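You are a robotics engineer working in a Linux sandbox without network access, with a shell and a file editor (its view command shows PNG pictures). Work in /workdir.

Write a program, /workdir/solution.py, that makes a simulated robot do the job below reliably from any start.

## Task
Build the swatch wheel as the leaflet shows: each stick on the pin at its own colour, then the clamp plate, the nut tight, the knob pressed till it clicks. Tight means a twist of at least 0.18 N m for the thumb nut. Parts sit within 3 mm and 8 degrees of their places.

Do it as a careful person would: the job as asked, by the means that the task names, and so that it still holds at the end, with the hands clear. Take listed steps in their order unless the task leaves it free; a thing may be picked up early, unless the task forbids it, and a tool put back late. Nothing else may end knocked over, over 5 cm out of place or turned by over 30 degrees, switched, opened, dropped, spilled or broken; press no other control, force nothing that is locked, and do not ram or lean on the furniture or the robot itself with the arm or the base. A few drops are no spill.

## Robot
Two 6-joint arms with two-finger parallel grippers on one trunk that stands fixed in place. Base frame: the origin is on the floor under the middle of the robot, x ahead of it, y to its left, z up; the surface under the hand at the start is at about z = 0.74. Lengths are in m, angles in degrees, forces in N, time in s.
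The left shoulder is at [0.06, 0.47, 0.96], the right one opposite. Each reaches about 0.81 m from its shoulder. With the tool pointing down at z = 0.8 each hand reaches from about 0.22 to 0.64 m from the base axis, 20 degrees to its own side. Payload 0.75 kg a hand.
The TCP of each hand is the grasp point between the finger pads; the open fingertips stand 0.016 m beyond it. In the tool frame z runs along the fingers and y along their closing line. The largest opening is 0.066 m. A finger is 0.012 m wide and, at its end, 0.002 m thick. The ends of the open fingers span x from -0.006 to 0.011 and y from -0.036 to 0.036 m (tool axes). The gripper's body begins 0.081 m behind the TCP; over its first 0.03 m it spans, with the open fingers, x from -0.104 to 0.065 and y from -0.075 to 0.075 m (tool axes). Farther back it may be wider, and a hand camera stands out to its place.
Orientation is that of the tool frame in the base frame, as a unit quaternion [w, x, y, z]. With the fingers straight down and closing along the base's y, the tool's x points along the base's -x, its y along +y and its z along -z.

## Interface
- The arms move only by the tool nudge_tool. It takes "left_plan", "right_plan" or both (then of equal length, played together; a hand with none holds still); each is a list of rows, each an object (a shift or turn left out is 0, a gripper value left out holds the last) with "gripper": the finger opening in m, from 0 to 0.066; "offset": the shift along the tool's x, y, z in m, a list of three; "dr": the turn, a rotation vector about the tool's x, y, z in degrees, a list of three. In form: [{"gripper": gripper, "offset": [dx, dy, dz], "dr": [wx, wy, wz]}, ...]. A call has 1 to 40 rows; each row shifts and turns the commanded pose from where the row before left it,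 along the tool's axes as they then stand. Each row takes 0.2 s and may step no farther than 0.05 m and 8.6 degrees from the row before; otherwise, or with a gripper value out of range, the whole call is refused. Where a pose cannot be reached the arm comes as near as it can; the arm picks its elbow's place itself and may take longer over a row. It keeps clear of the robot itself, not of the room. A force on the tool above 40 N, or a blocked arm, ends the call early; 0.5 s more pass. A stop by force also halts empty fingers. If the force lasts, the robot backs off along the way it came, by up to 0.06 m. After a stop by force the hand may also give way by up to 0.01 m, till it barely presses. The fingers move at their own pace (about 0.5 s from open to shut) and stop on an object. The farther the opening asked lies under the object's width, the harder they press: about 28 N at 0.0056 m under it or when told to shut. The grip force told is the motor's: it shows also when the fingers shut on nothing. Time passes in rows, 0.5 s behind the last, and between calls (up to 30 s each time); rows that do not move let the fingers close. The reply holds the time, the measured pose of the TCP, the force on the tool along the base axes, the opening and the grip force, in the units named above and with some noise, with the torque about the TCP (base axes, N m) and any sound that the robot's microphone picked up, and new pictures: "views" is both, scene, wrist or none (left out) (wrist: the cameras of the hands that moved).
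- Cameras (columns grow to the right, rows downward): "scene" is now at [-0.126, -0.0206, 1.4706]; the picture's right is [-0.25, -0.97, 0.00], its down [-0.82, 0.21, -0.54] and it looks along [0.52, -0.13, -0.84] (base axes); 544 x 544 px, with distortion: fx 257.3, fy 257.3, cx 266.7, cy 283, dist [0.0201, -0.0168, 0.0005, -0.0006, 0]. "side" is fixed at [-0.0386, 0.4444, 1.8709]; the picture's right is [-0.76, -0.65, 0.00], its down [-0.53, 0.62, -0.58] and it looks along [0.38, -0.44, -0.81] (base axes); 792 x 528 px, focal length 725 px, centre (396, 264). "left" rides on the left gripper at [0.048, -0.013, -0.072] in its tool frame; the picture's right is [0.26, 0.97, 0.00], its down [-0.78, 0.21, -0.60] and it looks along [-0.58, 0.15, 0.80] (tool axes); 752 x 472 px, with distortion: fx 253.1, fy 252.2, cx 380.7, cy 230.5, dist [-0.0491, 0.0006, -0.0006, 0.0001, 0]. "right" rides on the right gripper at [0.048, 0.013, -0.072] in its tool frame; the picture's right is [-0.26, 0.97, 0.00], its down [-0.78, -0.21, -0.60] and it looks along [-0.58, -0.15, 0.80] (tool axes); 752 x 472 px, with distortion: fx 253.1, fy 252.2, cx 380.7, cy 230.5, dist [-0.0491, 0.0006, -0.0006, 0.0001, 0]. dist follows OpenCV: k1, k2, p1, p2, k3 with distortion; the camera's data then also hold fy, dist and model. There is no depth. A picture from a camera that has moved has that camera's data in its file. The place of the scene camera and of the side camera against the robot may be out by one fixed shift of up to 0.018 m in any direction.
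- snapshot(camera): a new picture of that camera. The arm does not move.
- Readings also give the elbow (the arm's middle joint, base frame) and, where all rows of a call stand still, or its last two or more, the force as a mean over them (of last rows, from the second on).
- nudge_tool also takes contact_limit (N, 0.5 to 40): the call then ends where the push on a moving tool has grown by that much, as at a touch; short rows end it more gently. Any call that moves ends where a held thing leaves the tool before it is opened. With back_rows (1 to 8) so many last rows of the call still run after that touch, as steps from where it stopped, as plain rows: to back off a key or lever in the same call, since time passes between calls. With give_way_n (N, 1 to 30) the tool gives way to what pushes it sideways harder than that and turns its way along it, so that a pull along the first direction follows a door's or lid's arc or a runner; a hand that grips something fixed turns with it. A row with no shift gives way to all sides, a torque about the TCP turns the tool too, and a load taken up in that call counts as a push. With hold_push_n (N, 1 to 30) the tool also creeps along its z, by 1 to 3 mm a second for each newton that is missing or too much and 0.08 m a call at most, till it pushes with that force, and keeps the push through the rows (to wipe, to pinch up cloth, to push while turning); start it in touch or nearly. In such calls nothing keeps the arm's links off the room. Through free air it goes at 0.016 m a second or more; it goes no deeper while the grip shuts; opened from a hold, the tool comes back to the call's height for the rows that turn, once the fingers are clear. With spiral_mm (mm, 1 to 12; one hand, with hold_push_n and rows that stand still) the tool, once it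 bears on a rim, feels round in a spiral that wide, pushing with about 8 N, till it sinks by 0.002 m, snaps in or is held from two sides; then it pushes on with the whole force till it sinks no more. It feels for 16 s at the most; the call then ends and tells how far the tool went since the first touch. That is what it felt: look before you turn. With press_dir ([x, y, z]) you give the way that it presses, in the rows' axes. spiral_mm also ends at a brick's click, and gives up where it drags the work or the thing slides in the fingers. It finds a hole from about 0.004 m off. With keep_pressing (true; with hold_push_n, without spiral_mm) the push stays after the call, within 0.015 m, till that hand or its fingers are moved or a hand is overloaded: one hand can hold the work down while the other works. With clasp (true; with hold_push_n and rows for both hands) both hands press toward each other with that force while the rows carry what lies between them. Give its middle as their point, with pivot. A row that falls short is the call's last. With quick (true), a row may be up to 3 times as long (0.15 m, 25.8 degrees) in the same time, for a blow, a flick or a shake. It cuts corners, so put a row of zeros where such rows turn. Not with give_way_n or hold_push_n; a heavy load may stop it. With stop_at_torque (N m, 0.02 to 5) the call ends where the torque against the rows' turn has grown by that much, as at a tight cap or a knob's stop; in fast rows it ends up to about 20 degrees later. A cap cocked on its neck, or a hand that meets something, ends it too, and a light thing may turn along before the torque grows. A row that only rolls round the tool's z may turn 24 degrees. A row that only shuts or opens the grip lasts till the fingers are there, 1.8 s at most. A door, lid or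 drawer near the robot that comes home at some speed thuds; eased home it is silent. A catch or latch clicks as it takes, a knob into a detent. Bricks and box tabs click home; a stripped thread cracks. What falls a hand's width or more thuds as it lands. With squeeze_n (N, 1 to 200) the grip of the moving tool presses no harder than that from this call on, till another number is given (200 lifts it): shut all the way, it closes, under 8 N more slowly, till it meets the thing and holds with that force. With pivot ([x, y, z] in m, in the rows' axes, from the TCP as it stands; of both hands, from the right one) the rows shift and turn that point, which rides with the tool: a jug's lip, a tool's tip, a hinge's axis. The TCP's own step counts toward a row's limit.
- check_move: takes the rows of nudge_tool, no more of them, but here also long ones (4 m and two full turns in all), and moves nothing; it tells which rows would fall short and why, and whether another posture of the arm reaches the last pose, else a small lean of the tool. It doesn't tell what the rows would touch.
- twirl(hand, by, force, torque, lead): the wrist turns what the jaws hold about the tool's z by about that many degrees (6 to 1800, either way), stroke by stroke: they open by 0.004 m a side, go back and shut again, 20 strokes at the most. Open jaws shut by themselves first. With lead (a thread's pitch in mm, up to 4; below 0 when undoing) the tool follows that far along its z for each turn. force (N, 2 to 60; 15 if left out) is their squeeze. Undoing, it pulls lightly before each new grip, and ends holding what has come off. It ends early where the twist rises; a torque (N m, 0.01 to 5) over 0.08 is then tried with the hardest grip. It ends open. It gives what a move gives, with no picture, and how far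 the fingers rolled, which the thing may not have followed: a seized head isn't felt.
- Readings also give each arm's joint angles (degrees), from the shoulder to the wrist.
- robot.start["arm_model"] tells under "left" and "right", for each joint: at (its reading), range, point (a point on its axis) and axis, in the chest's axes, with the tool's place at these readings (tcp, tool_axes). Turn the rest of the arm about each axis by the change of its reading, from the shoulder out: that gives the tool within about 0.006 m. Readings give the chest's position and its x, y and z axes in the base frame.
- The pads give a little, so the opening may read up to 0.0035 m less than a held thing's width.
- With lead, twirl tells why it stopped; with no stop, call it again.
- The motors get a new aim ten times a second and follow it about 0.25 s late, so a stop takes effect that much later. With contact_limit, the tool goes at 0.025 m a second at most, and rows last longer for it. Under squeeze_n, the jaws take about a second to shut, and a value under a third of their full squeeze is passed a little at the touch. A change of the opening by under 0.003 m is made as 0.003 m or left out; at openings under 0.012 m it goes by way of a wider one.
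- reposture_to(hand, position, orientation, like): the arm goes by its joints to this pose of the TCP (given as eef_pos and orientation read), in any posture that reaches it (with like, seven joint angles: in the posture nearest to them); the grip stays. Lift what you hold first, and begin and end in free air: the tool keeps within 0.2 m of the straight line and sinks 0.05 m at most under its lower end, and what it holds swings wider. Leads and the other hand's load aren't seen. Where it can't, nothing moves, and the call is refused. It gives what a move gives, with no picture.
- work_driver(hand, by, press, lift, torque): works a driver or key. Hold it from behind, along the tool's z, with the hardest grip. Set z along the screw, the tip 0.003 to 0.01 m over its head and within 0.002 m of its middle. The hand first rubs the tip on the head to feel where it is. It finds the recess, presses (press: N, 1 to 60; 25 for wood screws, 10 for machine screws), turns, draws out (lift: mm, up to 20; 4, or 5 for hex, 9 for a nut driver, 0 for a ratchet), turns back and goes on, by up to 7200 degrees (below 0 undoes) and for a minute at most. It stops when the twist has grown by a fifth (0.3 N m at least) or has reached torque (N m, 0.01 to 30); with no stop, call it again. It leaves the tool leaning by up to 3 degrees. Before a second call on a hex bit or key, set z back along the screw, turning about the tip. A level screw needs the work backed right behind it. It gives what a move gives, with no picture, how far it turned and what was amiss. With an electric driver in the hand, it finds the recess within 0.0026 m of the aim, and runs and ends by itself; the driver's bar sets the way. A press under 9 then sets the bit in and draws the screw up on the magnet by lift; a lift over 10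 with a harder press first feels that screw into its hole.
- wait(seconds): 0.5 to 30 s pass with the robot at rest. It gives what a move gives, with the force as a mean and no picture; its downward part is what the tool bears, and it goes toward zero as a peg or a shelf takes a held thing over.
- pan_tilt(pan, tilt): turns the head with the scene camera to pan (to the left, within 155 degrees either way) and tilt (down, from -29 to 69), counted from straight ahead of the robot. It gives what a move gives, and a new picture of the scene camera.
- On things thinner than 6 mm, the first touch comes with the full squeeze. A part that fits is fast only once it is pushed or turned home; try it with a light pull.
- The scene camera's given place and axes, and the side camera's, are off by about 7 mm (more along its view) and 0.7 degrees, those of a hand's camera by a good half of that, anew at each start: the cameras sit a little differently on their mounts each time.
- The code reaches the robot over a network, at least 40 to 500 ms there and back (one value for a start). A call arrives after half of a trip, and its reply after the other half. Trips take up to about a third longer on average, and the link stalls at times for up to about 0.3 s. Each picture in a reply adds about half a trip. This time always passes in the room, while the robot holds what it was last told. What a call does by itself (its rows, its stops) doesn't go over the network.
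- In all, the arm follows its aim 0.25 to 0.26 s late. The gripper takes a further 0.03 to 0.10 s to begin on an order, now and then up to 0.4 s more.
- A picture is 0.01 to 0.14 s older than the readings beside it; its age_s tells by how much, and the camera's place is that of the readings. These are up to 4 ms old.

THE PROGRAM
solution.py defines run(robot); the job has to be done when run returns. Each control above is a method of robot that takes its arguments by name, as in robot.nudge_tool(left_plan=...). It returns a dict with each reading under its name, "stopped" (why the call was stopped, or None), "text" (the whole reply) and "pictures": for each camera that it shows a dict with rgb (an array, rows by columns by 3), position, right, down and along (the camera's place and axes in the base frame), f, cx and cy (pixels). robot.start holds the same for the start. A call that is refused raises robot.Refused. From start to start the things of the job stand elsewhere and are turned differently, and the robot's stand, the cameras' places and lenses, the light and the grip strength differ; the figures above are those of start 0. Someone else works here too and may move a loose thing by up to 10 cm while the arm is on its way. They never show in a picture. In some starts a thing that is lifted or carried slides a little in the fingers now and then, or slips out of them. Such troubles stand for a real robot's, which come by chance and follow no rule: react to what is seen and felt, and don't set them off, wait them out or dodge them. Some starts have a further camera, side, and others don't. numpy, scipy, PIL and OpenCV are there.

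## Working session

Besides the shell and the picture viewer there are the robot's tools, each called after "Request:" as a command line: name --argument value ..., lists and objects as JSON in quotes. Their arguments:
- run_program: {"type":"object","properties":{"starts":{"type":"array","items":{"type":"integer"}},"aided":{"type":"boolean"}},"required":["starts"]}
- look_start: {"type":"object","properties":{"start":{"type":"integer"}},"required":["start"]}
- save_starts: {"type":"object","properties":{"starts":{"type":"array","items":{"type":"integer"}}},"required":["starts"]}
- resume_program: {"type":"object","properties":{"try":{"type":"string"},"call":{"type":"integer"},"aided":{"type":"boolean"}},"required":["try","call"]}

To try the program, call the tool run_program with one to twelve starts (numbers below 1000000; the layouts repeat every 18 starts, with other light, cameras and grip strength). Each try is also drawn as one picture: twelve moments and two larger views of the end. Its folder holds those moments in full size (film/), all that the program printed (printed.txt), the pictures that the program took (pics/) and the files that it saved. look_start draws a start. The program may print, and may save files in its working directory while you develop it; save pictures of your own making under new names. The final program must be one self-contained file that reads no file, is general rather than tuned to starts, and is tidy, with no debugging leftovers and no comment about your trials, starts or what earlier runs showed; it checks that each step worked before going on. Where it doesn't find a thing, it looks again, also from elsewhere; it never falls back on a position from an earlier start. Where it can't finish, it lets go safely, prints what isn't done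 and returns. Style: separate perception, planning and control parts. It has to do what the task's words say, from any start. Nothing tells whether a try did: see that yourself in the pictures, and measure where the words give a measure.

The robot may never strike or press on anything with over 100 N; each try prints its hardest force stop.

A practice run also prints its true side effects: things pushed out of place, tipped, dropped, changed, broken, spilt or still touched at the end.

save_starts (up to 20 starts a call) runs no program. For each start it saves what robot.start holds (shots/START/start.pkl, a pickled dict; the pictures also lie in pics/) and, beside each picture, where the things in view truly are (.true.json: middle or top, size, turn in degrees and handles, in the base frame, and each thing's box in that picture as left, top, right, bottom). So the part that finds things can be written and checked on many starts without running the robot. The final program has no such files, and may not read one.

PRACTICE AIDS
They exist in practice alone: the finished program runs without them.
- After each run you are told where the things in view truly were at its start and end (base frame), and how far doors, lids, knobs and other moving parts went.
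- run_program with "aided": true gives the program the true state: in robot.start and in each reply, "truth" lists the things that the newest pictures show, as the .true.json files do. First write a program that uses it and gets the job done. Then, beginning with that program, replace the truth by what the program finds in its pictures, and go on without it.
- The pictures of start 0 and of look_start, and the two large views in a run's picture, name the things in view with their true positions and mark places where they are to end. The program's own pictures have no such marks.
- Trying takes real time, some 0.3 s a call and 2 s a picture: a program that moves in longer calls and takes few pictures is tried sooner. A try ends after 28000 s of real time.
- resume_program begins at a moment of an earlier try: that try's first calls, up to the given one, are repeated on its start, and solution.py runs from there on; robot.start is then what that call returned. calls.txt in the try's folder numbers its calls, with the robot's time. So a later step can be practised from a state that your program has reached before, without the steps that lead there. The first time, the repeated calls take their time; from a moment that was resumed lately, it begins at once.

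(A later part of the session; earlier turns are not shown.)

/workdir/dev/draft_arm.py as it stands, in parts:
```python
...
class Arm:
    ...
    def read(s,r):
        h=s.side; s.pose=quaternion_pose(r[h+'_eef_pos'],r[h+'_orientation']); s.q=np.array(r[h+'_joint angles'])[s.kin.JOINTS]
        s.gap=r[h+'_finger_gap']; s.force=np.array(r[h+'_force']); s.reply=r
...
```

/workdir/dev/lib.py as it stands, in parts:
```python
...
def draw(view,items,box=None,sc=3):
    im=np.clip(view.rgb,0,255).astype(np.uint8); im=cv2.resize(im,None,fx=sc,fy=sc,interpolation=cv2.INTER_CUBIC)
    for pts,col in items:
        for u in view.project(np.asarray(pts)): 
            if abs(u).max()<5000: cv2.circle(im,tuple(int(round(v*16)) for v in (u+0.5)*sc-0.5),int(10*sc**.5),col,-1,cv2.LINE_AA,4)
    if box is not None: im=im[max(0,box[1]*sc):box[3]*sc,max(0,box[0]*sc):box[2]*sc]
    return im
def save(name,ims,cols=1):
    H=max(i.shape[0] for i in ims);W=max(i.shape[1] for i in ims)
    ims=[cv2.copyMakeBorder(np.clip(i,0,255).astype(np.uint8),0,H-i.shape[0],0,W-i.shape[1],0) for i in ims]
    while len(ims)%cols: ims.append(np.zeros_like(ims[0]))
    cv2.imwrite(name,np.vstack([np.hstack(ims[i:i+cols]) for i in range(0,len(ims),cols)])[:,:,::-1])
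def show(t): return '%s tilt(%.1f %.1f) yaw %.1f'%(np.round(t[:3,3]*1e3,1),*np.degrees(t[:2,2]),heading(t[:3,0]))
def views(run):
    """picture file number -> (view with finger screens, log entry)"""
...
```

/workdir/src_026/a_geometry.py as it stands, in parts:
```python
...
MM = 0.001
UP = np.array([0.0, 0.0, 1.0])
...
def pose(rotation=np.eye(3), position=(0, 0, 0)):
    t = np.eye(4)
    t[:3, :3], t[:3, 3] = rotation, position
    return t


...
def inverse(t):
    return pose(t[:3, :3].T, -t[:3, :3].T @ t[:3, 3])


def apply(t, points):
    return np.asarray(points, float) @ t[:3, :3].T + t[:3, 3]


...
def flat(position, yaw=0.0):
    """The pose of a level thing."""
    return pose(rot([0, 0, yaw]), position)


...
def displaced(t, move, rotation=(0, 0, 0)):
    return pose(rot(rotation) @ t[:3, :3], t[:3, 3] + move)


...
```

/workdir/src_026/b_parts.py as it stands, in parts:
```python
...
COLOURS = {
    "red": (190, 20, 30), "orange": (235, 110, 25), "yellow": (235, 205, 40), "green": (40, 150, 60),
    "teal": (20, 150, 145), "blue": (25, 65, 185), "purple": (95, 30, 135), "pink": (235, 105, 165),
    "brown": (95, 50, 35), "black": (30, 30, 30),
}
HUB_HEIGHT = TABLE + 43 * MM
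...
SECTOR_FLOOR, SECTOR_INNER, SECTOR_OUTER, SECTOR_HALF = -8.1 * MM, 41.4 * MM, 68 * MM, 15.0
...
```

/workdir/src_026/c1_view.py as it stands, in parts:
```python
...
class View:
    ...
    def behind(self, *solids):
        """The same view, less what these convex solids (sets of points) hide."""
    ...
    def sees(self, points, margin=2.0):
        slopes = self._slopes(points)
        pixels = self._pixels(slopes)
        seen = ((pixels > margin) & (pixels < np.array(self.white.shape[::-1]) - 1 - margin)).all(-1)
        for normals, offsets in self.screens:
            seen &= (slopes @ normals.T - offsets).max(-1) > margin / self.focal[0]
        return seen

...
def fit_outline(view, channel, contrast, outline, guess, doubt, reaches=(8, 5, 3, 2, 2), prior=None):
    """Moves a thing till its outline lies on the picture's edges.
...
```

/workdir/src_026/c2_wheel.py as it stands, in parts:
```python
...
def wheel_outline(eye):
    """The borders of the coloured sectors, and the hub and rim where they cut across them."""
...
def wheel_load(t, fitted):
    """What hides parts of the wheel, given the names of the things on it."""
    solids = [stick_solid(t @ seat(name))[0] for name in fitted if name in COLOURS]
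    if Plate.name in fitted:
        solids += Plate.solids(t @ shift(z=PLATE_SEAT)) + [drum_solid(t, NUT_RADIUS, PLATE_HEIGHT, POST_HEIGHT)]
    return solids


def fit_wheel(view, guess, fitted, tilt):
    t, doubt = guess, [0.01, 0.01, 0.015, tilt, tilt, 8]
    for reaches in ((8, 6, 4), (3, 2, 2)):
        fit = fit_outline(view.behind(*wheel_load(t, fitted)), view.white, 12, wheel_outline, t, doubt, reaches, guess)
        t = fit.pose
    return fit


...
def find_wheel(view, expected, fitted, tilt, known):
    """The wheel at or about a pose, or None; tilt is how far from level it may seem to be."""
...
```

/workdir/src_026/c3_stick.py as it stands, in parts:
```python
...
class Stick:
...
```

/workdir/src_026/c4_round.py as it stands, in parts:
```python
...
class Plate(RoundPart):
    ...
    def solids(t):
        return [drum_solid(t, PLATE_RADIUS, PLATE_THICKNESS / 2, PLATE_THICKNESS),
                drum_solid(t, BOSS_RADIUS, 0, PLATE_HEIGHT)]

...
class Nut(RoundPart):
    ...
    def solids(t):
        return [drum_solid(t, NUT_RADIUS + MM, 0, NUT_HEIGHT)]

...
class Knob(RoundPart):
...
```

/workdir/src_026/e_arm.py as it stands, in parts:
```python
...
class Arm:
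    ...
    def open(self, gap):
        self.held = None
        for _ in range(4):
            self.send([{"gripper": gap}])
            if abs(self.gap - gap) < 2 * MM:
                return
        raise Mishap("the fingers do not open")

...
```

```bash
cd /workdir && cat src/c2_wheel.py && sed -n '/^class Fit/,$p' src/c1_view.py
```

```text
# ---- The wheel -----------------------------------------------------------------------

def wheel_outline(eye):
    """The borders of the coloured sectors, and the hub and rim where they cut across them."""
    floor, tops = [], []
    for middle in np.arange(0, 360, 36):
        arc = middle + np.linspace(-12.5, 12.5, 8)
        for side in (-1, 1):
            angle = middle + side * SECTOR_HALF
            floor.append(level_edges(polar(np.linspace(44, 66, 10) * MM, angle, SECTOR_FLOOR),
                                     polar(side, angle + 90)))
        floor += [round_edge(SECTOR_INNER, SECTOR_FLOOR, -1, arc), round_edge(SECTOR_OUTER, SECTOR_FLOOR, 1, arc)]
        tops += [round_edge(HUB_RADIUS, 0, -1, arc), round_edge(RIM_INNER, 0, 1, arc)]
    floor, tops = joined(floor), joined(tops)

    def sighted(points, z):
        return (points + (eye - points) * ((z - points[:, 2]) / (eye[2] - points[:, 2]))[:, None])[:, :2]

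    over, under = norm(sighted(floor[0], 0)), sighted(tops[0], SECTOR_FLOOR)
    off_middle = np.abs((np.degrees(np.arctan2(under[:, 1], under[:, 0])) + 18) % 36 - 18)
    on_colour = (norm(under) > SECTOR_INNER + MM) & (norm(under) < SECTOR_OUTER - MM) & (off_middle < SECTOR_HALF - 1.5)
    return joined([floor[:, (over > HUB_RADIUS + MM) & (over < RIM_INNER - MM)], tops[:, on_colour]])


def wheel_guesses(view, near, span, yaws, count=3):
    """The likeliest poses of the wheel about a place, from its ring of colours."""
    step = 3 * MM
    cells = int(SECTOR_OUTER / step)
    points, colours, seen = view.plan(near + UP * SECTOR_FLOOR, span + cells * step, step)
    picture = hue_and_light(colours)
    picture = (picture - np.float32([0, 0, 0, 0.3])) * seen[..., None]
    palette = hue_and_light(np.array(list(COLOURS.values())))
    palette -= palette.mean(0)
    x, y = np.mgrid[-cells:cells + 1, -cells:cells + 1] * step
    ring = (np.abs(np.hypot(x, y) - 54 * MM) < 12 * MM)[..., None]
    scores = []
    for yaw in yaws:
        sector = np.round((yaw - np.degrees(np.arctan2(y, x))) / 36).astype(int) % 10
        scores.append(cv2.matchTemplate(picture, palette[sector] * ring, cv2.TM_CCORR))
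    scores = np.array(scores)
    return [flat(points[row + cells, column + cells] - UP * SECTOR_FLOOR, yaws[scores[:, row, column].argmax()])
            for row, column in peaks_of(scores.max(0), count, 3)]


def stick_solid(t):
    """A stick's shaft and nail as convex solids."""
    def box(x0, x1, width, height):
        return apply(t, [(x, y, z) for x in (x0, x1) for y in (-width / 2, width / 2) for z in (0, height)])
    return [box(STICK_END, NAIL_START, STICK_WIDTH, STICK_THICKNESS), box(NAIL_START, NAIL_TIP, NAIL_WIDTH, 6 * MM)]


def drum_solid(t, radius, bottom, top):
    return apply(t, np.vstack([polar(radius, np.arange(0, 360, 20), z) for z in (bottom, top)]))


def wheel_load(t, fitted):
    """What hides parts of the wheel, given the names of the things on it."""
    solids = [stick_solid(t @ seat(name))[0] for name in fitted if name in COLOURS]
    if Plate.name in fitted:
        solids += Plate.solids(t @ shift(z=PLATE_SEAT)) + [drum_solid(t, NUT_RADIUS, PLATE_HEIGHT, POST_HEIGHT)]
    return solids


def fit_wheel(view, guess, fitted, tilt):
    t, doubt = guess, [0.01, 0.01, 0.015, tilt, tilt, 8]
    for reaches in ((8, 6, 4), (3, 2, 2)):
        fit = fit_outline(view.behind(*wheel_load(t, fitted)), view.white, 12, wheel_outline, t, doubt, reaches, guess)
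        t = fit.pose
    return fit


def rough_wheel(view, guess, fitted):
    """A better guess for a wheel that is close to the camera, where a small error is many pixels."""
    scale = view.focal[0] / norm(guess[:3, 3] - view.eye)
    reaches = [max(int(scale * reach * MM), 6) for reach in (14, 11, 8, 5)]
    return fit_outline(view.behind(*wheel_load(guess, fitted)), view.white, 25, wheel_outline, guess,
                       [0.015, 0.015, 0.015, 2, 2, 3], reaches).pose


def find_wheel(view, expected, fitted, tilt, known):
    """The wheel at or about a pose, or None; tilt is how far from level it may seem to be."""
    def by_colours(span, swing):
        yaws = heading(expected[:3, 0]) + np.arange(-swing, swing + 1, 4)
        for lift in (0, -8 * MM, 8 * MM):
            yield wheel_guesses(view, np.r_[expected[:2, 3], HUB_HEIGHT + lift], span, yaws)

    def guess_groups():
        if known:
            yield [expected]
            yield from by_colours(0.02, 12)
            yield [rough_wheel(view, expected, fitted)]
        yield from by_colours(0.13, 180)

    best, most = None, 0.55
    for index, guesses in enumerate(guess_groups()):
        for guess in guesses:
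            fit = fit_wheel(view, guess, fitted, tilt)
            merit = fit.support - 15 * max(abs(fit.pose[2, 3] - HUB_HEIGHT) - 5 * MM, 0)
            if merit > most and tilt_of(fit.pose) < 12 and fit.count >= 40 and sectors_match(view, fit.pose, fitted):
                best, most = fit, merit + 0.02
            if most > 0.85:
                return best
        if index and most > 0.74:
            break
    return best


def sectors_match(view, t, fitted):
    """Whether the colours lie as the pose has them; the outline alone also fits a sector further on."""
    clear, palette = view.behind(*wheel_load(t, fitted)), hue_and_light(np.array(list(COLOURS.values())))
    patch = polar(np.linspace(50, 64, 5)[:, None] * MM, np.linspace(-12, 12, 9), SECTOR_FLOOR).reshape(-1, 3)
    misses = np.zeros(10)
    for index in range(10):
        points = apply(t @ turn(z=-36 * index), patch)
        seen = clear.sees(points)
        if seen.sum() >= 5:
            misses += np.roll(norm(palette - np.median(hue_and_light(view.colours(points))[seen], 0)), -index)
    return misses.argmin() == 0
class Fit(NamedTuple):
    pose: np.ndarray
    support: float          # the share of the visible outline that was found
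    count: int              # how many points of it were found
    merit: float            # strong edges on the outline count for it, and their lack against it


def merit_of(strength, contrast):
    return np.minimum(strength / (8 * contrast), 1) - 0.4


def fit_outline(view, channel, contrast, outline, guess, doubt, reaches=(8, 5, 3, 2, 2), prior=None):
    """Moves a thing till its outline lies on the picture's edges.

    outline gives the edges seen from a point in the thing's frame; doubt is how far the
    thing may be from the prior pose, as shifts and turns about its own axes.
    """
    prior, t = guess if prior is None else prior, guess
    nudges = [pose(rot(np.degrees(d[3:])), d[:3]) for d in 1e-5 * np.eye(6)]
    scale = np.r_[doubt[:3], np.radians(doubt[3:])]
    for reach in reaches:
        edges = outline(apply(inverse(t), view.eye))
        edges = edges[:, view.sees(apply(t, edges[0]), reach + 1)]
        if edges.shape[1] < 6:
            return Fit(t, 0.0, 0, 0.0)
        pixels, across, strength = view.find_edges(channel, t, edges, reach)
        trust = (strength > contrast) * np.minimum(strength / (4 * contrast), 1)

        def misses(at):
            return ((view.project(apply(at, edges[0])) - pixels) * across).sum(1)

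        for _ in range(4):
            miss = misses(t)
            jacobian = np.stack([(misses(t @ nudge) - miss) / 1e-5 for nudge in nudges], 1) * scale
            weights = trust / (1 + (4 * miss / reach) ** 2) ** 1.5 / (0.35 * reach) ** 2
            away = inverse(prior) @ t
            away = np.r_[away[:3, 3], np.radians(rotvec(away))] / scale
            normal = jacobian.T @ (jacobian * weights[:, None]) + np.eye(6)
            step = -np.linalg.solve(normal, jacobian.T @ (weights * miss) + away) * scale
            t = t @ pose(rot(np.degrees(step[3:])), step[:3])
    close = (trust > 0) & (np.abs(misses(t)) < 0.9)
    merit = merit_of(strength, contrast / np.exp(-misses(t) ** 2 / 2).clip(1e-6)).sum()
    return Fit(t, float(close.mean()), int(close.sum()), float(merit))


def peaks_of(score, count, radius):
    """Row and column of the highest separate peaks."""
    size = 2 * radius + 1
    rows, columns = np.nonzero((score == cv2.dilate(score, np.ones((size, size)))) & (score > 0))
    order = np.argsort(-score[rows, columns])[:count]
    return list(zip(rows[order], columns[order]))


# ---- The hand's own fingers ----------------------------------------------------------

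def finger_solids(gap):
    """The fingers and their bulky roots as convex solids in the tool frame."""
    near = TIP_NEAR + TIP_THICKNESS
    blade = np.array([TIP_NEAR, near, TIP_FAR, near + 2 * EDGE_NEAR, TIP_FAR + 2.4 * EDGE_FAR,
                      TIP_NEAR + 2.1 * EDGE_NEAR * [1, 0.23, 1]])
    root = np.array([(x, y, z) for x in (-60, 19) for y in (16, 70) for z in (-30, -58)]) * MM
    return [(solid + [0, gap / 2, 0]) * [1, side, 1] for side in (-1, 1) for solid in (blade, root)]


def finger_outline(gap):
    near, edges = TIP_NEAR + TIP_THICKNESS, []
    for start, end, outward, count in ((TIP_NEAR, TIP_FAR, (0, -0.3, 1), 6),
                                       (TIP_FAR, TIP_FAR + EDGE_FAR, (-1, -0.3, 0.5), 12),
                                       (near, near + EDGE_NEAR, (1, 0.3, 0.5), 12)):
        edge = straight_edge(start + 0.1 * (end - start), start + 0.85 * (end - start), outward, count)
        edge[0, :, 1] += gap / 2
        edges += [edge, edge * [1, -1, 1]]
    return joined(edges)


def true_mount(picture, mount, gap):
    """Where the camera really sits in the tool frame, from the look of the fingers; None if they are unclear."""
    view = View(picture, mount)
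    light, edges = view.rgb.max(2), finger_outline(gap)
    grid = np.arange(-12, 12.1, 1.5) * MM
    shifts = np.stack(np.meshgrid(grid, grid, grid), -1).reshape(-1, 1, 3)
    inside, outside = (view.sample(np.log(light + 30), view.project(edges[0] + side * MM * edges[2] + shifts))
                       for side in (-1, 1))
    guess = shift(*shifts[np.minimum(outside - inside, 0.6).mean(1).argmax(), 0])
    fit = fit_outline(view, light, 12, lambda eye: edges, guess, [0.01] * 3 + [0.7] * 3, (5, 4, 3, 2, 2))
    return inverse(fit.pose) @ mount if fit.support > 0.75 else None


def white_balance(picture, place):
    """Gains that make the bare table a standard grey."""
    view = View(picture, place)
    _, colours, seen = view.plan(np.array([0.36, place[1, 3] / 2, TABLE]), 0.12, 0.004)
    colours = colours[seen]
    light = colours.mean(1)
    return np.array([128, 132, 134]) / np.median(colours[light > 0.6 * np.percentile(light, 80)], 0)
```

```bash
cd /workdir && cat src/f_bench.py
```

```text
# ======================================================================================
# Control: finding, taking and moving things
# ======================================================================================

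STICKS = [Stick(colour) for colour in COLOURS]
PLATE, NUT, KNOB = Plate(), Nut(), Knob()
PARTS = STICKS + [PLATE, NUT, KNOB]


class Bench:
    """Both arms, and what is known of the things on the table. One arm works while the other is parked."""

    def __init__(self, robot):
        self.robot = robot
        self.arms = [Arm(robot, side) for side in ("left", "right")]
        self.working = None
        self.wheel = flat([0.56, 0.0, HUB_HEIGHT])
        self.wheel_known = False
        self.fitted = []        # the names of the parts on the wheel
        self.lying = {}         # the poses of the loose parts, as last seen
        self.hints = {}         # where to begin the search for a part that has gone astray

    def other(self, arm):
        return self.arms[1 - self.arms.index(arm)]

    def holder(self, part):
        return next((arm for arm in self.arms if arm.held is part), None)

    def nearer_arm(self, point):
        return min(self.arms, key=lambda arm: norm(point - arm.kin.shoulder))

    def travel(self, arm, target):
        if target is None:
            raise Mishap("a place is out of reach")
        if self.working is self.other(arm):
            self.working.fly(parking(self.working))
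        self.working = arm
        arm.fly(target)

    def calibrate(self):
        """Measures each camera's place on its hand and the colour of its light, over the bare table."""
        for arm in sorted(self.arms, key=lambda arm: -arm.sign * arm.pose[1, 3]):
            nominal, mounts = arm.mount, [true_mount(self.robot.start["pictures"][arm.side], arm.mount, arm.gap)]
            arm.open(WIDE_OPEN)
            for y, yaw in ((0.33, 90), (0.4, 120), (0.3, 60)):
                arm.swing(fingers_down([0.33, y * arm.sign, 0.86], yaw * arm.sign))
                picture = arm.picture()
                mounts.append(true_mount(picture, nominal, arm.gap))
                if mounts[-1] is not None:
                    break
            arm.mount = ([nominal] + [mount for mount in mounts if mount is not None])[-1]
            arm.gain = white_balance(picture, arm.pose @ arm.mount)
            arm.fly(parking(arm))

    # ---- The wheel

    def sight_wheel(self, arm, view):
        """Brings the wheel's pose up to date from a view; tells whether it was seen."""
        if arm.held:
            view = view.behind(*arm.held.solids(arm.pose @ arm.hold))
        fit = find_wheel(view, self.wheel, self.fitted, arm.skew_doubt, self.wheel_known)
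        self.wheel_known = fit is not None
        if self.wheel_known:
            self.wheel = arm.level_by(fit)
        return self.wheel_known

    def locate_wheel(self, arm=None):
        """Looks at the wheel with an arm's camera, and searches for it if it is not where it was."""
        for index, spot in enumerate([self.wheel[:3, 3]] + search_spots(self.wheel[:3, 3])):
            spot = np.r_[spot[:2], self.wheel[2, 3]]
            looker = arm if arm and index == 0 else self.nearer_arm(spot)
            target = viewpoint(looker, spot, 0.21)
            if target is not None:
                self.travel(looker, target)
                self.wheel = flat(spot, heading(self.wheel[:3, 0]))
                if self.sight_wheel(looker, looker.look()):
                    return
        raise Mishap("the wheel is nowhere to be seen")

    def see_wheel(self, arm, view=None):
        """Looks at the wheel from where the arm stands, and else from elsewhere; tells whether it had stayed put."""
        before = self.wheel
        if not self.sight_wheel(arm, view or arm.look()):
            self.locate_wheel(arm)
            return False
        move, rotation = difference(self.wheel, before)
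        return norm(move[:2]) < 0.012 and abs(rotation[2]) < 8

    def views_of_wheel(self, arm):
        """Views that show the wheel: from where the arm stands, then from side after side."""
        for swivel in (None, 0, 90, -90):
            if swivel is not None:
                target = viewpoint(arm, self.wheel[:3, 3], 0.19, swivel)
                if target is None:
                    continue
                self.travel(arm, target)
            view = arm.look()
            if self.sight_wheel(arm, view):
                yield arm.as_now(view)
            elif swivel is not None:
                self.locate_wheel(arm)

    def align_arms(self):
        """Corrects the readings so that both arms see the wheel at one place, and at its true height."""
        sights = []
        for arm in self.arms + self.arms[:1]:
            self.locate_wheel(arm)
            sights.append((self.working, self.working.pose, self.wheel))
        (_, _, first), (one, _, second), (other, _, third) = sights
        if one is other or norm((first - third)[:3, 3]) > 6 * MM:
            raise Mishap("the wheel has moved")
        move, rotation = difference(third, second)
        self.wheel = displaced(second, move / 2, rotation / 2)
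        self.wheel[2, 3] = HUB_HEIGHT
        for arm, tool, seen in sights[1:]:
            arm.align(tool, seen, self.wheel)

    def move_wheel(self, goal):
        """Draws or turns the wheel toward a pose; slowly if it carries anything."""
        first = self.nearer_arm(self.wheel[:3, 3])
        for arm in (first, self.other(first)):
            grip, width = wheel_grip(arm, self.wheel, goal, self.fitted)
            if grip is not None and not arm.held:
                break
        else:
            raise Mishap("the wheel stands out of reach")
        self.travel(arm, grip)
        arm.move(raised(grip, HOVER + 0.005), gap=0.05)
        before = self.wheel
        if not self.see_wheel(arm):
            return
        grip = self.wheel @ inverse(before) @ grip
        arm.move(raised(grip, HOVER), gap=width + 0.024)
        arm.move(grip, step=0.015)
        arm.close()
        if arm.grips(width):
            start, wheel, route = arm.pose, self.wheel, drag_route(arm, self.wheel, goal)
            try:
                arm.move(*route, step=0.004 if self.fitted else 0.013)
                arm.nudge(-0.6 * arm.miss(route[-1]) * [1, 1, 0])
            finally:
                moved = arm.pose @ inverse(start) @ wheel
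                self.wheel, self.wheel_known = flat(np.r_[moved[:2, 3], wheel[2, 3]], heading(moved[:3, 0])), False
        arm.open(width + 0.024)
        arm.rise(HOVER + 0.005)
        arm.open(WIDE_OPEN)
        self.see_wheel(arm)

    def present_wheel(self, tasks, wanted=0):
        """Brings the wheel clear of the boards, and as far as may be to where the arms have room for the tasks."""
        for moves in range(8):
            if not self.wheel_known:
                self.locate_wheel()
            clear = self.fitted or -0.012 < self.wheel[0, 3] - BENCH < 0.04
            room = room_for(tasks, self.wheel) if clear else -1.0
            if room > (wanted if moves < 4 else 0):
                return
            place = bench_place(tasks, self.wheel)
            if clear and (place is None or room_for(tasks, place) < max(room, 0) + 1):
                return
            if place is None:
                place = flat([BENCH, 0, self.wheel[2, 3]], heading(self.wheel[:3, 0]))
            self.move_wheel(drag_goal(self.wheel, place))
        if not clear:
            raise Mishap("the wheel cannot be drawn out")

    # ---- Loose parts

    def is_loose(self, part, t):
        """False for what is drawn on the leaflet behind the work, for the wheel's own sectors, and for the
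        sticks on their pins."""
        seats = [self.wheel @ seat(name) for name in self.fitted if name in COLOURS and isinstance(part, Stick)]
        taken = any(norm(s[:2, 3] - t[:2, 3]) < 0.012 and norm(difference(s, t)[1]) < 15 for s in seats)
        inside = norm((t - self.wheel)[:2, 3]) < SECTOR_OUTER and t[2, 3] < HUB_HEIGHT - 0.015
        return not taken and not inside and t[0, 3] < 0.69 and TABLE - 0.025 < t[2, 3] < HUB_HEIGHT + 0.04

    def sight(self, part, view, near, span):
        """Notes where a loose part lies if a view shows it; tells whether it does."""
        levels = [near[2]] + ([HUB_HEIGHT + 3 * MM] if norm((near - self.wheel[:3, 3])[:2]) < span + 0.06 else [])
        for level in levels:
            fit = part.find(view, np.r_[near[:2], level], span)
            if fit and self.is_loose(part, fit.pose):
                self.lying[part] = fit.pose
                return True
        return False

    def sight_at_seat(self, arm, part, view):
        """The same for a stick that was left at its pin, where it does not stand out from the wheel."""
        there = isinstance(part, Stick) and norm((self.lying[part] - self.wheel @ seat(part.name))[:3, 3]) < 0.02
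        seen = there and self.sight_wheel(arm, view) and stick_at_seat(arm.as_now(view), self.wheel, part)
        if seen:
            self.lying[part] = seen[0]
        return bool(seen)

    def locate(self, part):
        """Looks from place after place till the part is found, and notes other parts on the way."""
        first = [self.hints[part]] if part in self.hints else supply_spots(part)
        for swivel in (0, 70):
            for spot in first + search_spots(np.mean(first, 0)):
                if part in self.lying:
                    return
                arm = self.nearer_arm(spot)
                target = viewpoint(arm, spot, 0.22, swivel * arm.sign)
                if target is None:
                    continue
                self.travel(arm, target)
                view = arm.look()
                for sought in PARTS:
                    if sought not in self.lying and sought.name not in self.fitted and not self.holder(sought):
                        self.sight(sought, view, spot, 0.15)
        if part not in self.lying:
            raise Mishap(f"the {part} is nowhere to be seen")

    def forget(self, part, place):
        self.lying.pop(part, None)
        self.hints[part] = np.r_[place[:2], BOARD]

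    def may_be_on_wheel(self, part):
        """Whether a part has left the hand about the wheel, on purpose or by slipping out."""
        gone = part in self.hints and part not in self.lying and not self.holder(part)
        return gone and norm((self.hints[part] - self.wheel[:3, 3])[:2]) < 0.15

    def note_fitted(self, part, fitted):
        self.fitted = [name for name in self.fitted if name != part.name] + [part.name] * fitted
        self.forget(part, self.wheel[:3, 3])

    def taker(self, part):
        """The arm that is to take a part."""
        self.locate(part)
        first = self.nearer_arm(self.lying[part][:3, 3])
        for arm in (first, self.other(first)):
            if grips_for(arm, part, self.lying[part]):
                return arm
        self.forget(part, self.lying[part][:3, 3])
        raise Mishap(f"the {part} lies out of reach")

    def approach(self, arm, part):
        """Hovers over a part till it is seen where the hand expects it, and gives the grip."""
        for _ in range(4):
            place = self.lying[part][:3, 3]
            grip = grip_for(arm, part, self.lying[part], self.wheel)
            self.travel(arm, grip)
            arm.arrive(raised(grip, HOVER), gap=WIDE_OPEN)
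            view = arm.look()
            seen = self.sight_at_seat(arm, part, view)
            if not (seen or self.sight(part, view, place, 0.03) or self.sight(part, view, place, 0.13)):
                break
            anew = grip_for(arm, part, self.lying[part], self.wheel)
            if anew is not None and norm(anew[:3, 3] - grip[:3, 3]) < 0.015 and norm(difference(anew, grip)[1]) < 12:
                return anew
        self.forget(part, place)
        raise Mishap(f"the {part} is not where it was")

    def take(self, arm, part):
        grip = self.approach(arm, part)
        lying = self.lying[part]
        arm.settle(raised(grip, 0.018), 1.6 * MM, tries=3, gap=part.opening)
        if arm.lower(grip, push=3 * MM) > 2 * MM:
            arm.relax()
        arm.close()
        if not arm.grips(part.width):
            arm.open(part.opening)
            arm.rise(HOVER)
            raise Mishap(f"the fingers missed the {part}")
        arm.held, arm.hold = part, expected_hold(part, arm.pose, lying)
        self.forget(part, lying[:3, 3])
        arm.rise(0.03)
        self.check_hold(arm, arm.look())

    def check_hold(self, arm, view):
        """Measures anew how the part sits in the fingers, where it may have slid or tipped."""
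        part = arm.held
        if not arm.grips(part.width):
            raise Mishap(f"the {part} has slipped out")
        hold = held_pose(view, part, arm.pose, arm.hold)
        if hold is not None:
            arm.hold = hold

    def set_down(self, arm):
        """Lays what the hand holds on a free spot of the table, close to its arm."""
        part = arm.held
        others = np.array([t[:3, 3] for t in self.lying.values()] + [self.wheel[:3, 3]])
        spots = [np.array([x, y * arm.sign, TABLE]) for x, y in ((0.37, 0.27), (0.36, 0.36), (0.28, 0.24))]
        spot = max(spots, key=lambda spot: min(norm((others - spot)[:, :2]).min(), 0.08))
        target = roomiest(arm, upright_holds(arm, spot, arm.hold))
        self.travel(arm, target)
        arm.arrive(raised(target, 0.015))
        arm.lower(raised(target, -4 * MM), push=3 * MM)
        self.lying[part] = arm.pose @ arm.hold
        arm.open(part.opening)
        arm.rise(HOVER)
```

```bash
cd /workdir && export OMP_NUM_THREADS=1 && cat > dev/w1.py <<'E'
import sys; sys.path.insert(0,'/workdir/dev')
from lib import *
run=sys.argv[1]; V=views(run); ims=[]
for k,(f,e) in V.src.items():
    if e['n'] in map(int,sys.argv[2:]):
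        v=V[k]; T={t['name']:t for t in e['r']['truth']}
        print(e['n'],f,show(e['wheel']),T['swatch wheel base']['centre'],e['fitted'][-3:]); print(T['thumb nut'])
        for dz in (0,-7,7):
            g=e['wheel'].copy(); g[2,3]=HUB_HEIGHT+dz*MM
            fit=fit_wheel(v,g,e['fitted'],1.0); print('  ',show(fit.pose),fit[1:])
        fit=find_wheel(v,e['wheel'],e['fitted'],1.0,True); print('  F',show(fit.pose),fit[1:])
        ed=wheel_outline(apply(inverse(fit.pose),v.eye)); p=apply(fit.pose,ed[0]); p=p[v.behind(*wheel_load(fit.pose,e['fitted'])).sees(p,3)]
        ims.append(draw(v,[(p,(255,0,255))],(200,130,560,472),2))
save('v/w1.png',ims,2)
E
python3 dev/w1.py runs/026_start57 466 485 513 537
```

```text
466 runs/026_start57/pics/514_right.png [310.6  -1.1 785.5] tilt(0.0 -0.0) yaw -56.2 [0.306, 0.004, 0.784] ['black', 'clamp plate', 'thumb nut']
{'name': 'thumb nut', 'centre': [0.306, 0.004, 0.818], 'size': [0.029, 0.029, 0.012], 'yaw': 88.0, 'tilt': 0, 'foot_top_z': [0.812, 0.824]}
   [311.1   1.9 783.6] tilt(-1.1 1.2) yaw -57.0 (0.9211822660098522, 187, 30.920397745139024)
   [311.1   1.9 783.5] tilt(-1.1 1.2) yaw -57.0 (0.9170731707317074, 188, 31.468919294662932)
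   [311.1   1.9 783.6] tilt(-1.1 1.2) yaw -57.0 (0.9211822660098522, 187, 30.915471191243384)
  F [311.1   1.9 783.6] tilt(-1.1 1.2) yaw -57.0 (0.9211822660098522, 187, 30.891929465347417)
485 runs/026_start57/pics/535_right.png [311.    2.1 784. ] tilt(0.0 -0.0) yaw -57.2 [0.303, -0.001, 0.784] ['black', 'clamp plate', 'thumb nut']
{'name': 'thumb nut', 'centre': [0.303, -0.001, 0.816], 'size': [0.029, 0.029, 0.012], 'yaw': -68.0, 'tilt': 0, 'foot_top_z': [0.81, 0.822]}
   [310.1  -1.8 790.4] tilt(-0.9 0.5) yaw -54.5 (0.7602040816326531, 149, 22.575939368375785)
   [309.8   4.  768.5] tilt(-0.2 -0.5) yaw -57.7 (0.10476190476190476, 22, -63.86556198777401)
   [310.1  -1.7 790.5] tilt(-0.9 0.4) yaw -54.5 (0.764102564102564, 149, 22.81335238475917)
  F [310.1  -1.8 790.4] tilt(-0.9 0.5) yaw -54.5 (0.764102564102564, 149, 23.2823710969427)
513 runs/026_start57/pics/564_right.png [310.2  -1.6 791.1] tilt(0.0 -0.0) yaw -54.6 [0.303, -0.002, 0.784] ['black', 'clamp plate', 'thumb nut']
{'name': 'thumb nut', 'centre': [0.303, -0.002, 0.812], 'size': [0.029, 0.029, 0.012], 'yaw': 66.0, 'tilt': 0, 'foot_top_z': [0.806, 0.818]}
   [312.3  -1.5 783.1] tilt(0.1 -0.3) yaw -55.2 (0.18867924528301888, 40, -47.725453420314025)
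   [311.3  -1.9 778.9] tilt(0.1 -0.2) yaw -55.0 (0.2037914691943128, 43, -47.24063679598749)
   [309.9  -2.4 791.3] tilt(-0.5 0.1) yaw -59.4 (0.7386934673366834, 147, 21.789517025000322)
  F [309.7  -2.4 790.3] tilt(-0.5 0.2) yaw -59.4 (0.7704081632653061, 151, 23.09867871808669)
537 runs/026_start57/pics/589_right.png [309.7  -2.4 790.5] tilt(0.0 -0.0) yaw -59.4 [0.294, -0.003, 0.784] ['black', 'clamp plate', 'thumb nut']
{'name': 'thumb nut', 'centre': [0.294, -0.003, 0.812], 'size': [0.029, 0.029, 0.012], 'yaw': 49.0, 'tilt': 0, 'foot_top_z': [0.806, 0.818]}
   [310.1  -0.9 777.2] tilt(0.1 -0.0) yaw -59.4 (0.0947867298578199, 20, -65.15134434974344)
   [309.8  -2.  772.9] tilt(-0.3 0.4) yaw -58.6 (0.10377358490566038, 22, -65.26267520340859)
   [308.7  -1.9 793.9] tilt(-0.2 -0.3) yaw -60.0 (0.14871794871794872, 29, -54.489942392858666)
  F [300.2  -3.6 789.3] tilt(-0.5 0.4) yaw -54.0 (0.7868020304568528, 155, 9.280019161318203)
```

View /workdir/v/w1.png

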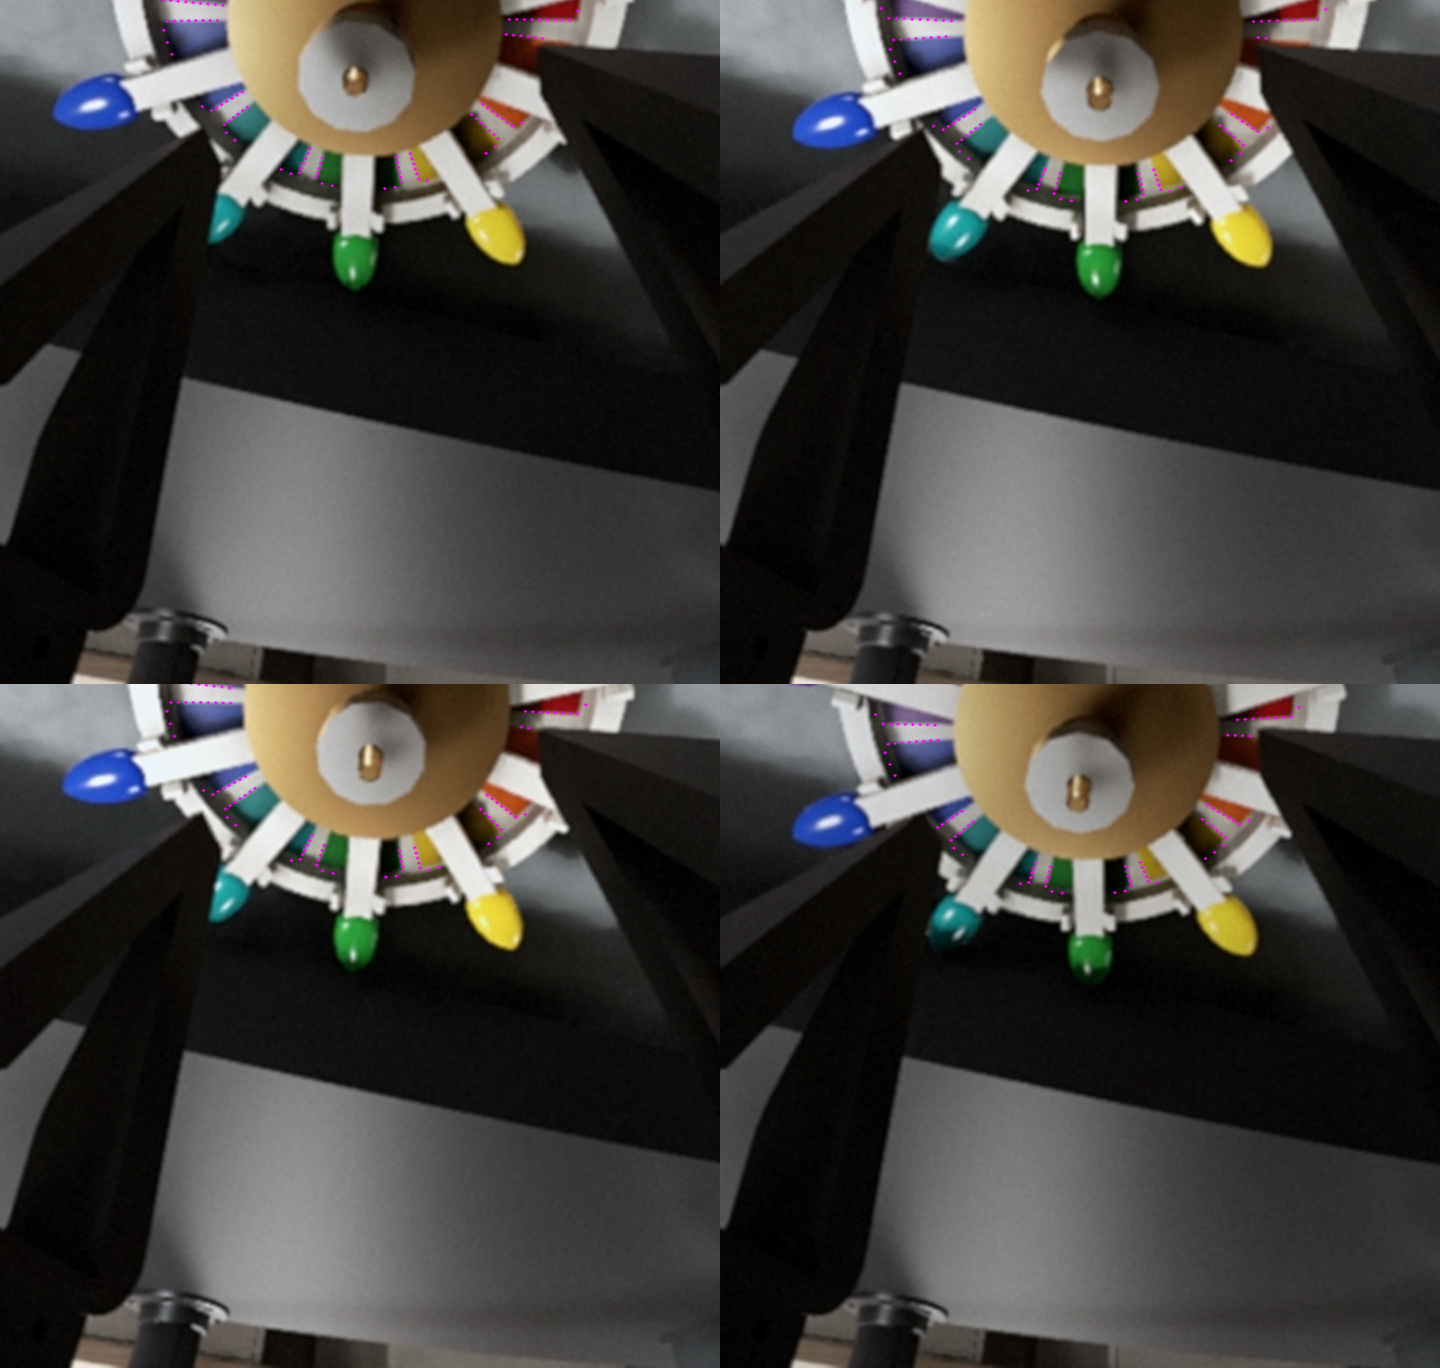

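```bash
cd /workdir && export OMP_NUM_THREADS=1 && cat > dev/w2.py <<'E'
import sys; sys.path.insert(0,'/workdir/dev')
from lib import *
import re
for run in sum((sorted(glob.glob('runs/'+a+'*')) for a in sys.argv[1:]),[]):
    V=views(run); txt=open(run+'/printed.txt').read().split('\n'); seen={}
    for i,l in enumerate(txt):
        m=re.match(r'\s+\[(\d+)\] picture',l)
        if m:
            for l2 in txt[i+1:i+4]:
                if '] ' in l2[:14] and l2.startswith('  ['): break
                m2=re.search(r'find_wheel \w+ -> \[(.*?)\] tilt\((.*?)\) yaw (\S+) s(\S+) n(\d+)',l2)
                if m2: seen[int(m[1])]=m2; break
    n=0;out=[]
    for k,(f,e) in V.src.items():
        m=seen.get(e['n'])
        if not m: continue
        n+=1
        if float(m[4])>0.85: continue
        v=V[k]
        if e['held']: v=v.behind(*{p.name:p for p in [Stick(c) for c in COLOURS]+[Plate(),Nut(),Knob()]}[e['held']].solids(e['pose']@e['hold']))
        g=flat(np.array(m[1].split(),float)*MM,float(m[3])); tl=np.array(m[2].split(),float); g=displaced(g,0,[-tl[1],tl[0],0])
        res=[]
        for d in (0,-6,6):
            ray=g[:3,3]+UP*SECTOR_FLOOR-v.eye; h=displaced(g,ray*d*MM/ray[2])
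            fit=fit_outline(v.behind(*wheel_load(h,e['fitted'])),v.white,12,wheel_outline,h,[0.01,0.01,0.015,1,1,8],(3,2,2))
            res.append((fit.support,fit.pose[2,3]*1e3,fit.count))
        b=max(res)
        out.append('%d(%d) %.2f@%.0f'%(e['n'],len(e['fitted']),res[0][0],res[0][1])+(' => %.2f@%.0f'%b[:2] if b[0]>res[0][0]+0.02 else ''))
    print(run[5:],n,len(out),'|'.join(o for o in out if '=>' in o))
E
(python3 dev/w2.py 026_start2 026_start3 026_start42 026_start45 > /tmp/a.txt &  python3 dev/w2.py 026_start47 026_start48 026_start49 026_start5 > /tmp/b.txt; wait); cat /tmp/a.txt /tmp/b.txt
```

```text
026_start23 72 12 379(10) 0.74@791 => 0.90@784|381(10) 0.74@790 => 0.91@783|390(10) 0.72@790 => 0.89@783|402(11) 0.74@790 => 0.90@783
026_start28 68 15 208(5) 0.70@791 => 0.99@784|354(10) 0.59@790 => 0.76@783|356(10) 0.62@790 => 0.66@784|367(10) 0.55@790 => 0.81@784|393(11) 0.84@789 => 0.94@784|524(12) 0.76@790 => 0.93@784|527(12) 0.81@790 => 0.94@784
026_start35 67 3 
026_start39 117 4 719(11) 0.82@774 => 0.93@783|747(12) 0.76@790 => 0.92@783
026_start42 75 7 
026_start45 89 12 
026_start47 102 60 209(5) 0.70@786 => 0.73@792
026_start48 81 8 
026_start49 71 22 
026_start50 74 10 400(10) 0.73@791 => 0.92@783|402(10) 0.76@789 => 0.93@783|410(10) 0.75@789 => 0.92@783|422(11) 0.79@788 => 0.92@783
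026_start57 67 16 441(11) 0.73@791 => 0.94@783|443(11) 0.72@789 => 0.81@783|454(11) 0.71@788 => 0.92@783|460(12) 0.58@789 => 0.68@783|485(12) 0.76@790 => 0.93@784|513(12) 0.77@790 => 0.94@784|537(12) 0.80@789 => 0.88@783
026_start58 74 9 512(12) 0.83@789 => 0.91@784|515(12) 0.74@793 => 0.84@788
```

```bash
cd /workdir && grep -n "^#\|Trying\|Stopping" runs/026_start47/printed.txt | sed -n '/pink/,$p' | head -70 | cut -c1-120 | paste -sd'|' | sed 's/# //g' | fold -w 3000; n=$(grep -n "fit_stick pink" runs/026_start47/printed.txt | head -1 | cut -d: -f1); sed -n "$n,$((n+75))p" runs/026_start47/printed.txt | sed -E 's/ e \[[^]]*\]//; s/ +/ /g; s/ tw .*//' | cut -c1-150
```

```text
382:fit_stick pink|383:take left pink|404:thread_pin left|445:inspect_sticks|462:Trying again: the pink stick is not on its pin|463:recover|465:fit_stick pink|466:inspect_sticks|482:take left pink|498:thread_pin left|528:inspect_sticks|545:Trying again: the pink stick is not on its pin|546:recover|548:fit_stick pink|549:take left pink|565:thread_pin left|659:Trying again: the pink stick does not go onto its pin|660:recover|662:fit_stick pink|666:thread_pin left|760:Trying again: the pink stick does not go onto its pin|761:recover|763:fit_stick pink|767:thread_pin left|829:Trying again: a place is out of reach|830:recover|832:fit_stick pink|833:move_wheel|850:move_wheel|872:thread_pin left|966:Stopping: the pink stick does not go onto its pin|967:recover|969:set_down left|974:Trying again: stopped in row 5 (left hand): the force on the tool passed its limit at 56 N (the readings are from af|975:recover|977:set_down left|980:Trying again: stopped in row 6 (left hand): the force on the tool passed its limit at 50 N (the readings are from af|981:recover|983:set_down left
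# fit_stick pink
# take left pink
 [244 483] r 3 [262. 14.8 874.9] q [ 68 39 67 -3 73 -70] F [0.3, -2.4, -5.4] g 65.8 0
 [245 485] r repost [ 352.1 -459.8 900.4] e None q [ 4 -4 128 -3 54 7] F [8.4, 1.3, 0.4] g 65.8 0
 [246 488] l repost [503.3 101.6 876.1] e None q [ 40 52 43 0 83 -146] F [-15.7, 13.0, -1.4] g 65.5 0
 [247 491] l 7 [514.7 91.6 795.6] q [ 40 61 40 0 77 -146] F [3.0, -3.0, 3.6] g 65.5 0
 [248] picture
 find pink [542.5 87.7 745.8] -> [532.7 91.4 756.2] tilt(0.9 -0.2) yaw 170.8 s0.89 n68
 [249 495] l 7 [504.7 95.7 780.7] q [ 39 62 41 2 78 -149] F [-6.1, 7.1, 1.0] g 34.6 0
 [250 497] l 7 [504.7 97.3 778.8] q [ 39 62 42 2 77 -148] F [6.8, -4.4, 0.7] g 25.7 0
 [251 499] l 7 [506.2 95.7 784.2] q [ 39 62 41 2 78 -149] F [4.6, -2.6, 2.7] g 25.7 0
 [252 501] l 5 [506.6 95.1 771.8] q [ 39 63 41 2 76 -149] F [1.8, -1.3, 2.3] g 25.7 0
 [253 503] l 3 [506.3 95.4 765.7] q [ 39 64 41 2 76 -149] F [2.6, -2.1, 2.8] g 25.7 0
 [254 504] l 1 [506.1 95.2 765.1] q [ 39 63 42 2 75 -149] F [9.1, -7.9, 7.5] g 10.0 22
 [255 506] l 4 [504.8 95.4 789.1] q [ 39 62 40 2 79 -149] F [-0.9, 0.7, -4.8] g 10.0 23
 [256] picture
 held_pose pink -> [27.3 0.2 7.7] tilt(1.1 -0.1) yaw -179.4
 [257 509] l 5 [493.6 104.7 870.4] q [ 39 52 43 2 86 -148] F [13.9, -12.2, -2.4] g 10.0 23
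 [258 514] l repost [294.1 31.8 875.3] e None q [ 61 34 77 3 70 168] F [7.8, -12.7, -1.3] g 10.0 23
 [259] picture
 held_pose pink -> [26.8 0.5 9. ] tilt(2.1 -0.2) yaw -179.6
 find_wheel True -> [311.3 -24.9 782.6] tilt(0.3 -0.6) yaw -2.2 s0.93 n129
# thread_pin left
 [260 518] l 9 [296.6 30.2 805.9] q [ 61 39 81 3 59 167] F [1.5, -2.1, 3.0] g 10.0 23
 [261] picture
 held_pose pink -> [26.8 0.3 8.8] tilt(1.8 -0.1) yaw -179.6
 find_wheel True -> [312. -24.7 784.4] tilt(-0.0 0.1) yaw -2.3 s0.83 n92
 offset left -> [ 0.5 -2. 6.4]
 [262 522] l 7 [296.7 31.1 806.2] q [ 61 39 81 2 59 167] F [1.4, -2.7, 3.9] g 10.0 23
 [263 524] l 7 [295.6 31.8 805. ] q [ 61 39 81 3 59 167] F [1.3, -1.4, 3.5] g 10.0 22
 [264 527] l 7 [296.8 32.7 804. ] q [ 61 39 81 2 59 168] F [-0.1, -0.6, 3.7] g 10.0 23
 [265 529] l 7 [295.6 32.4 804.3] q [ 61 39 81 2 59 168] F [2.5, -2.8, 2.8] g 10.0 23
 [266 531] l 3 [295.8 31.9 797.6] q [ 61 40 81 3 58 168] F [2.0, -0.6, 5.6] g 10.0 23
 [267 532] l 3 [295.7 31.8 795.8] q [ 61 40 81 2 58 168] F [-1.2, 1.1, 8.3] g 10.0 23
 [268 534] l 2 [295.9 32. 794.4] q [ 61 40 81 2 57 168] F [0.3, 1.2, 8.2] g 10.0 23
 [269] picture
 held_pose pink -> [26.6 0.8 6.1] tilt(-4.0 -0.1) yaw -179.2
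 find_wheel True -> [312.4 -24.5 784.5] tilt(-0.1 0.1) yaw -2.1 s0.75 n80
 offset left -> [-0.9 -0.2 -2.6]
 [270 537] l 3 [295.8 31. 801.9] q [ 61 40 81 3 58 168] F [3.8, -6.5, -5.3] g 10.0 23
 [271 539] l 7 [297. 31.2 803.6] q [ 61 44 73 1 68 169] F [0.7, -1.5, 3.7] g 10.0 23
 [272 541] l 3 [296.9 30.5 798. ] q [ 61 44 73 1 68 169] F [0.9, -0.7, 4.6] g 10.0 23
 [273 542] l 3 [297.3 29.4 797.8] q [ 61 44 74 1 67 169] F [1.5, -2.3, 8.4] g 10.0 23
 [274 544] l 2 [297.6 28.9 796.9] q [ 61 44 74 1 67 169] F [0.7, 0.2, 12.5] g 10.0 23
 [275] picture
 held_pose pink -> [25.7 1.1 6.6] tilt(-5.6 0.3) yaw -179.1
 find_wheel True -> [311.8 -24.6 784.3] tilt(-0.0 0.1) yaw -2.2 s0.76 n80
 offset left -> [ 0.8 -1.7 -3. ]
 [276 547] l 3 [296.8 29.3 801.7] q [ 61 44 74 1 68 169] F [0.9, 0.2, -5.1] g 9.9 23
 [277 549] l 6 [296.9 30.4 804. ] q [ 61 45 71 1 71 169] F [1.5, -2.7, 4.0] g 9.9 24
 [278 550] l 3 [296.8 30.1 797.7] q [ 61 45 71 1 70 169] F [0.6, -1.2, 3.2] g 9.9 24
 [279 552] l 2 [296.8 30. 795.8] q [ 61 46 71 1 70 169] F [1.9, -2.1, 5.0] g 9.9 23
 [280] picture
 held_pose pink -> [24. 1.3 6.6] tilt(-9.3 0.3) yaw -179.4
 find_wheel True -> [311.4 -24.4 784.2] tilt(-0.1 -0.0) yaw -2.2 s0.70 n74
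 offset left -> [-0.5 1. -4.9]
 [281 556] l 1 [296.5 29.8 795.7] q [ 61 45 71 1 70 169] F [-0.8, 1.2, 4.2] g 10.5 6
 [282 558] l 2 [296.4 29.5 794.9] q [ 61 46 71 1 70 169] F [1.5, -2.7, 4.3] g 10.5 6
 [283 559] l 2 [296.4 29.5 794.8] q [ 61 46 71 1 70 169] F [1.9, -2.0, 6.7] g 10.5 6
 [284 561] l 2 [296.4 29.5 794.8] q [ 61 46 71 1 70 169] F [1.5, -1.4, 8.1] g 10.5 6
 [285 562] l 1 [296.3 29.6 793.2] q [ 61 46 71 1 70 169] F [2.1, -3.7, 8.7] g 20.3 0
 [286 564] l 5 [295.4 29.7 826.1] q [ 61 43 71 1 74 169] F [0.1, 0.9, -7.1] g 20.5 0
 [287 565] l 1 [295.6 29.5 826.6] q [ 61 43 70 1 74 169] F [-1.3, 2.6, -5.2] g 66.0 0
# inspect_sticks
 [288] picture
 find_wheel True -> [311.1 -24.9 784.2] tilt(0.0 0.0) yaw -2.4 s0.78 n102
 stick_at_seat pink -> None
 [289 568] l 3 [295.4 29.6 873.1] q [ 61 39 67 1 80 169] F [-0.6, 0.7, -5.3] g 66.0 0
 [290 571] l repost [311.8 -17.2 901.5] e None q [62 38 64 2 71 0] F [5.6, -9.1, -1.1] g 66.0 0
 [291] picture
 find_wheel True -> [310.2 -25.1 782.9] tilt(0.2 0.1) yaw -2.6 s0.95 n239
 stick_at_seat pink -> None
 [292 574] l repost [316.3 -17.3 899.4] e None q [61 46 49 2 86 90] F [-8.7, 15.4, -2.7] g 66.0 0
 [293] picture
 find_wheel True -> [310.2 -24.9 782.9] tilt(-0.0 0.3) yaw -2.9 s0.91 n231
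 stick_at_seat pink -> None
```

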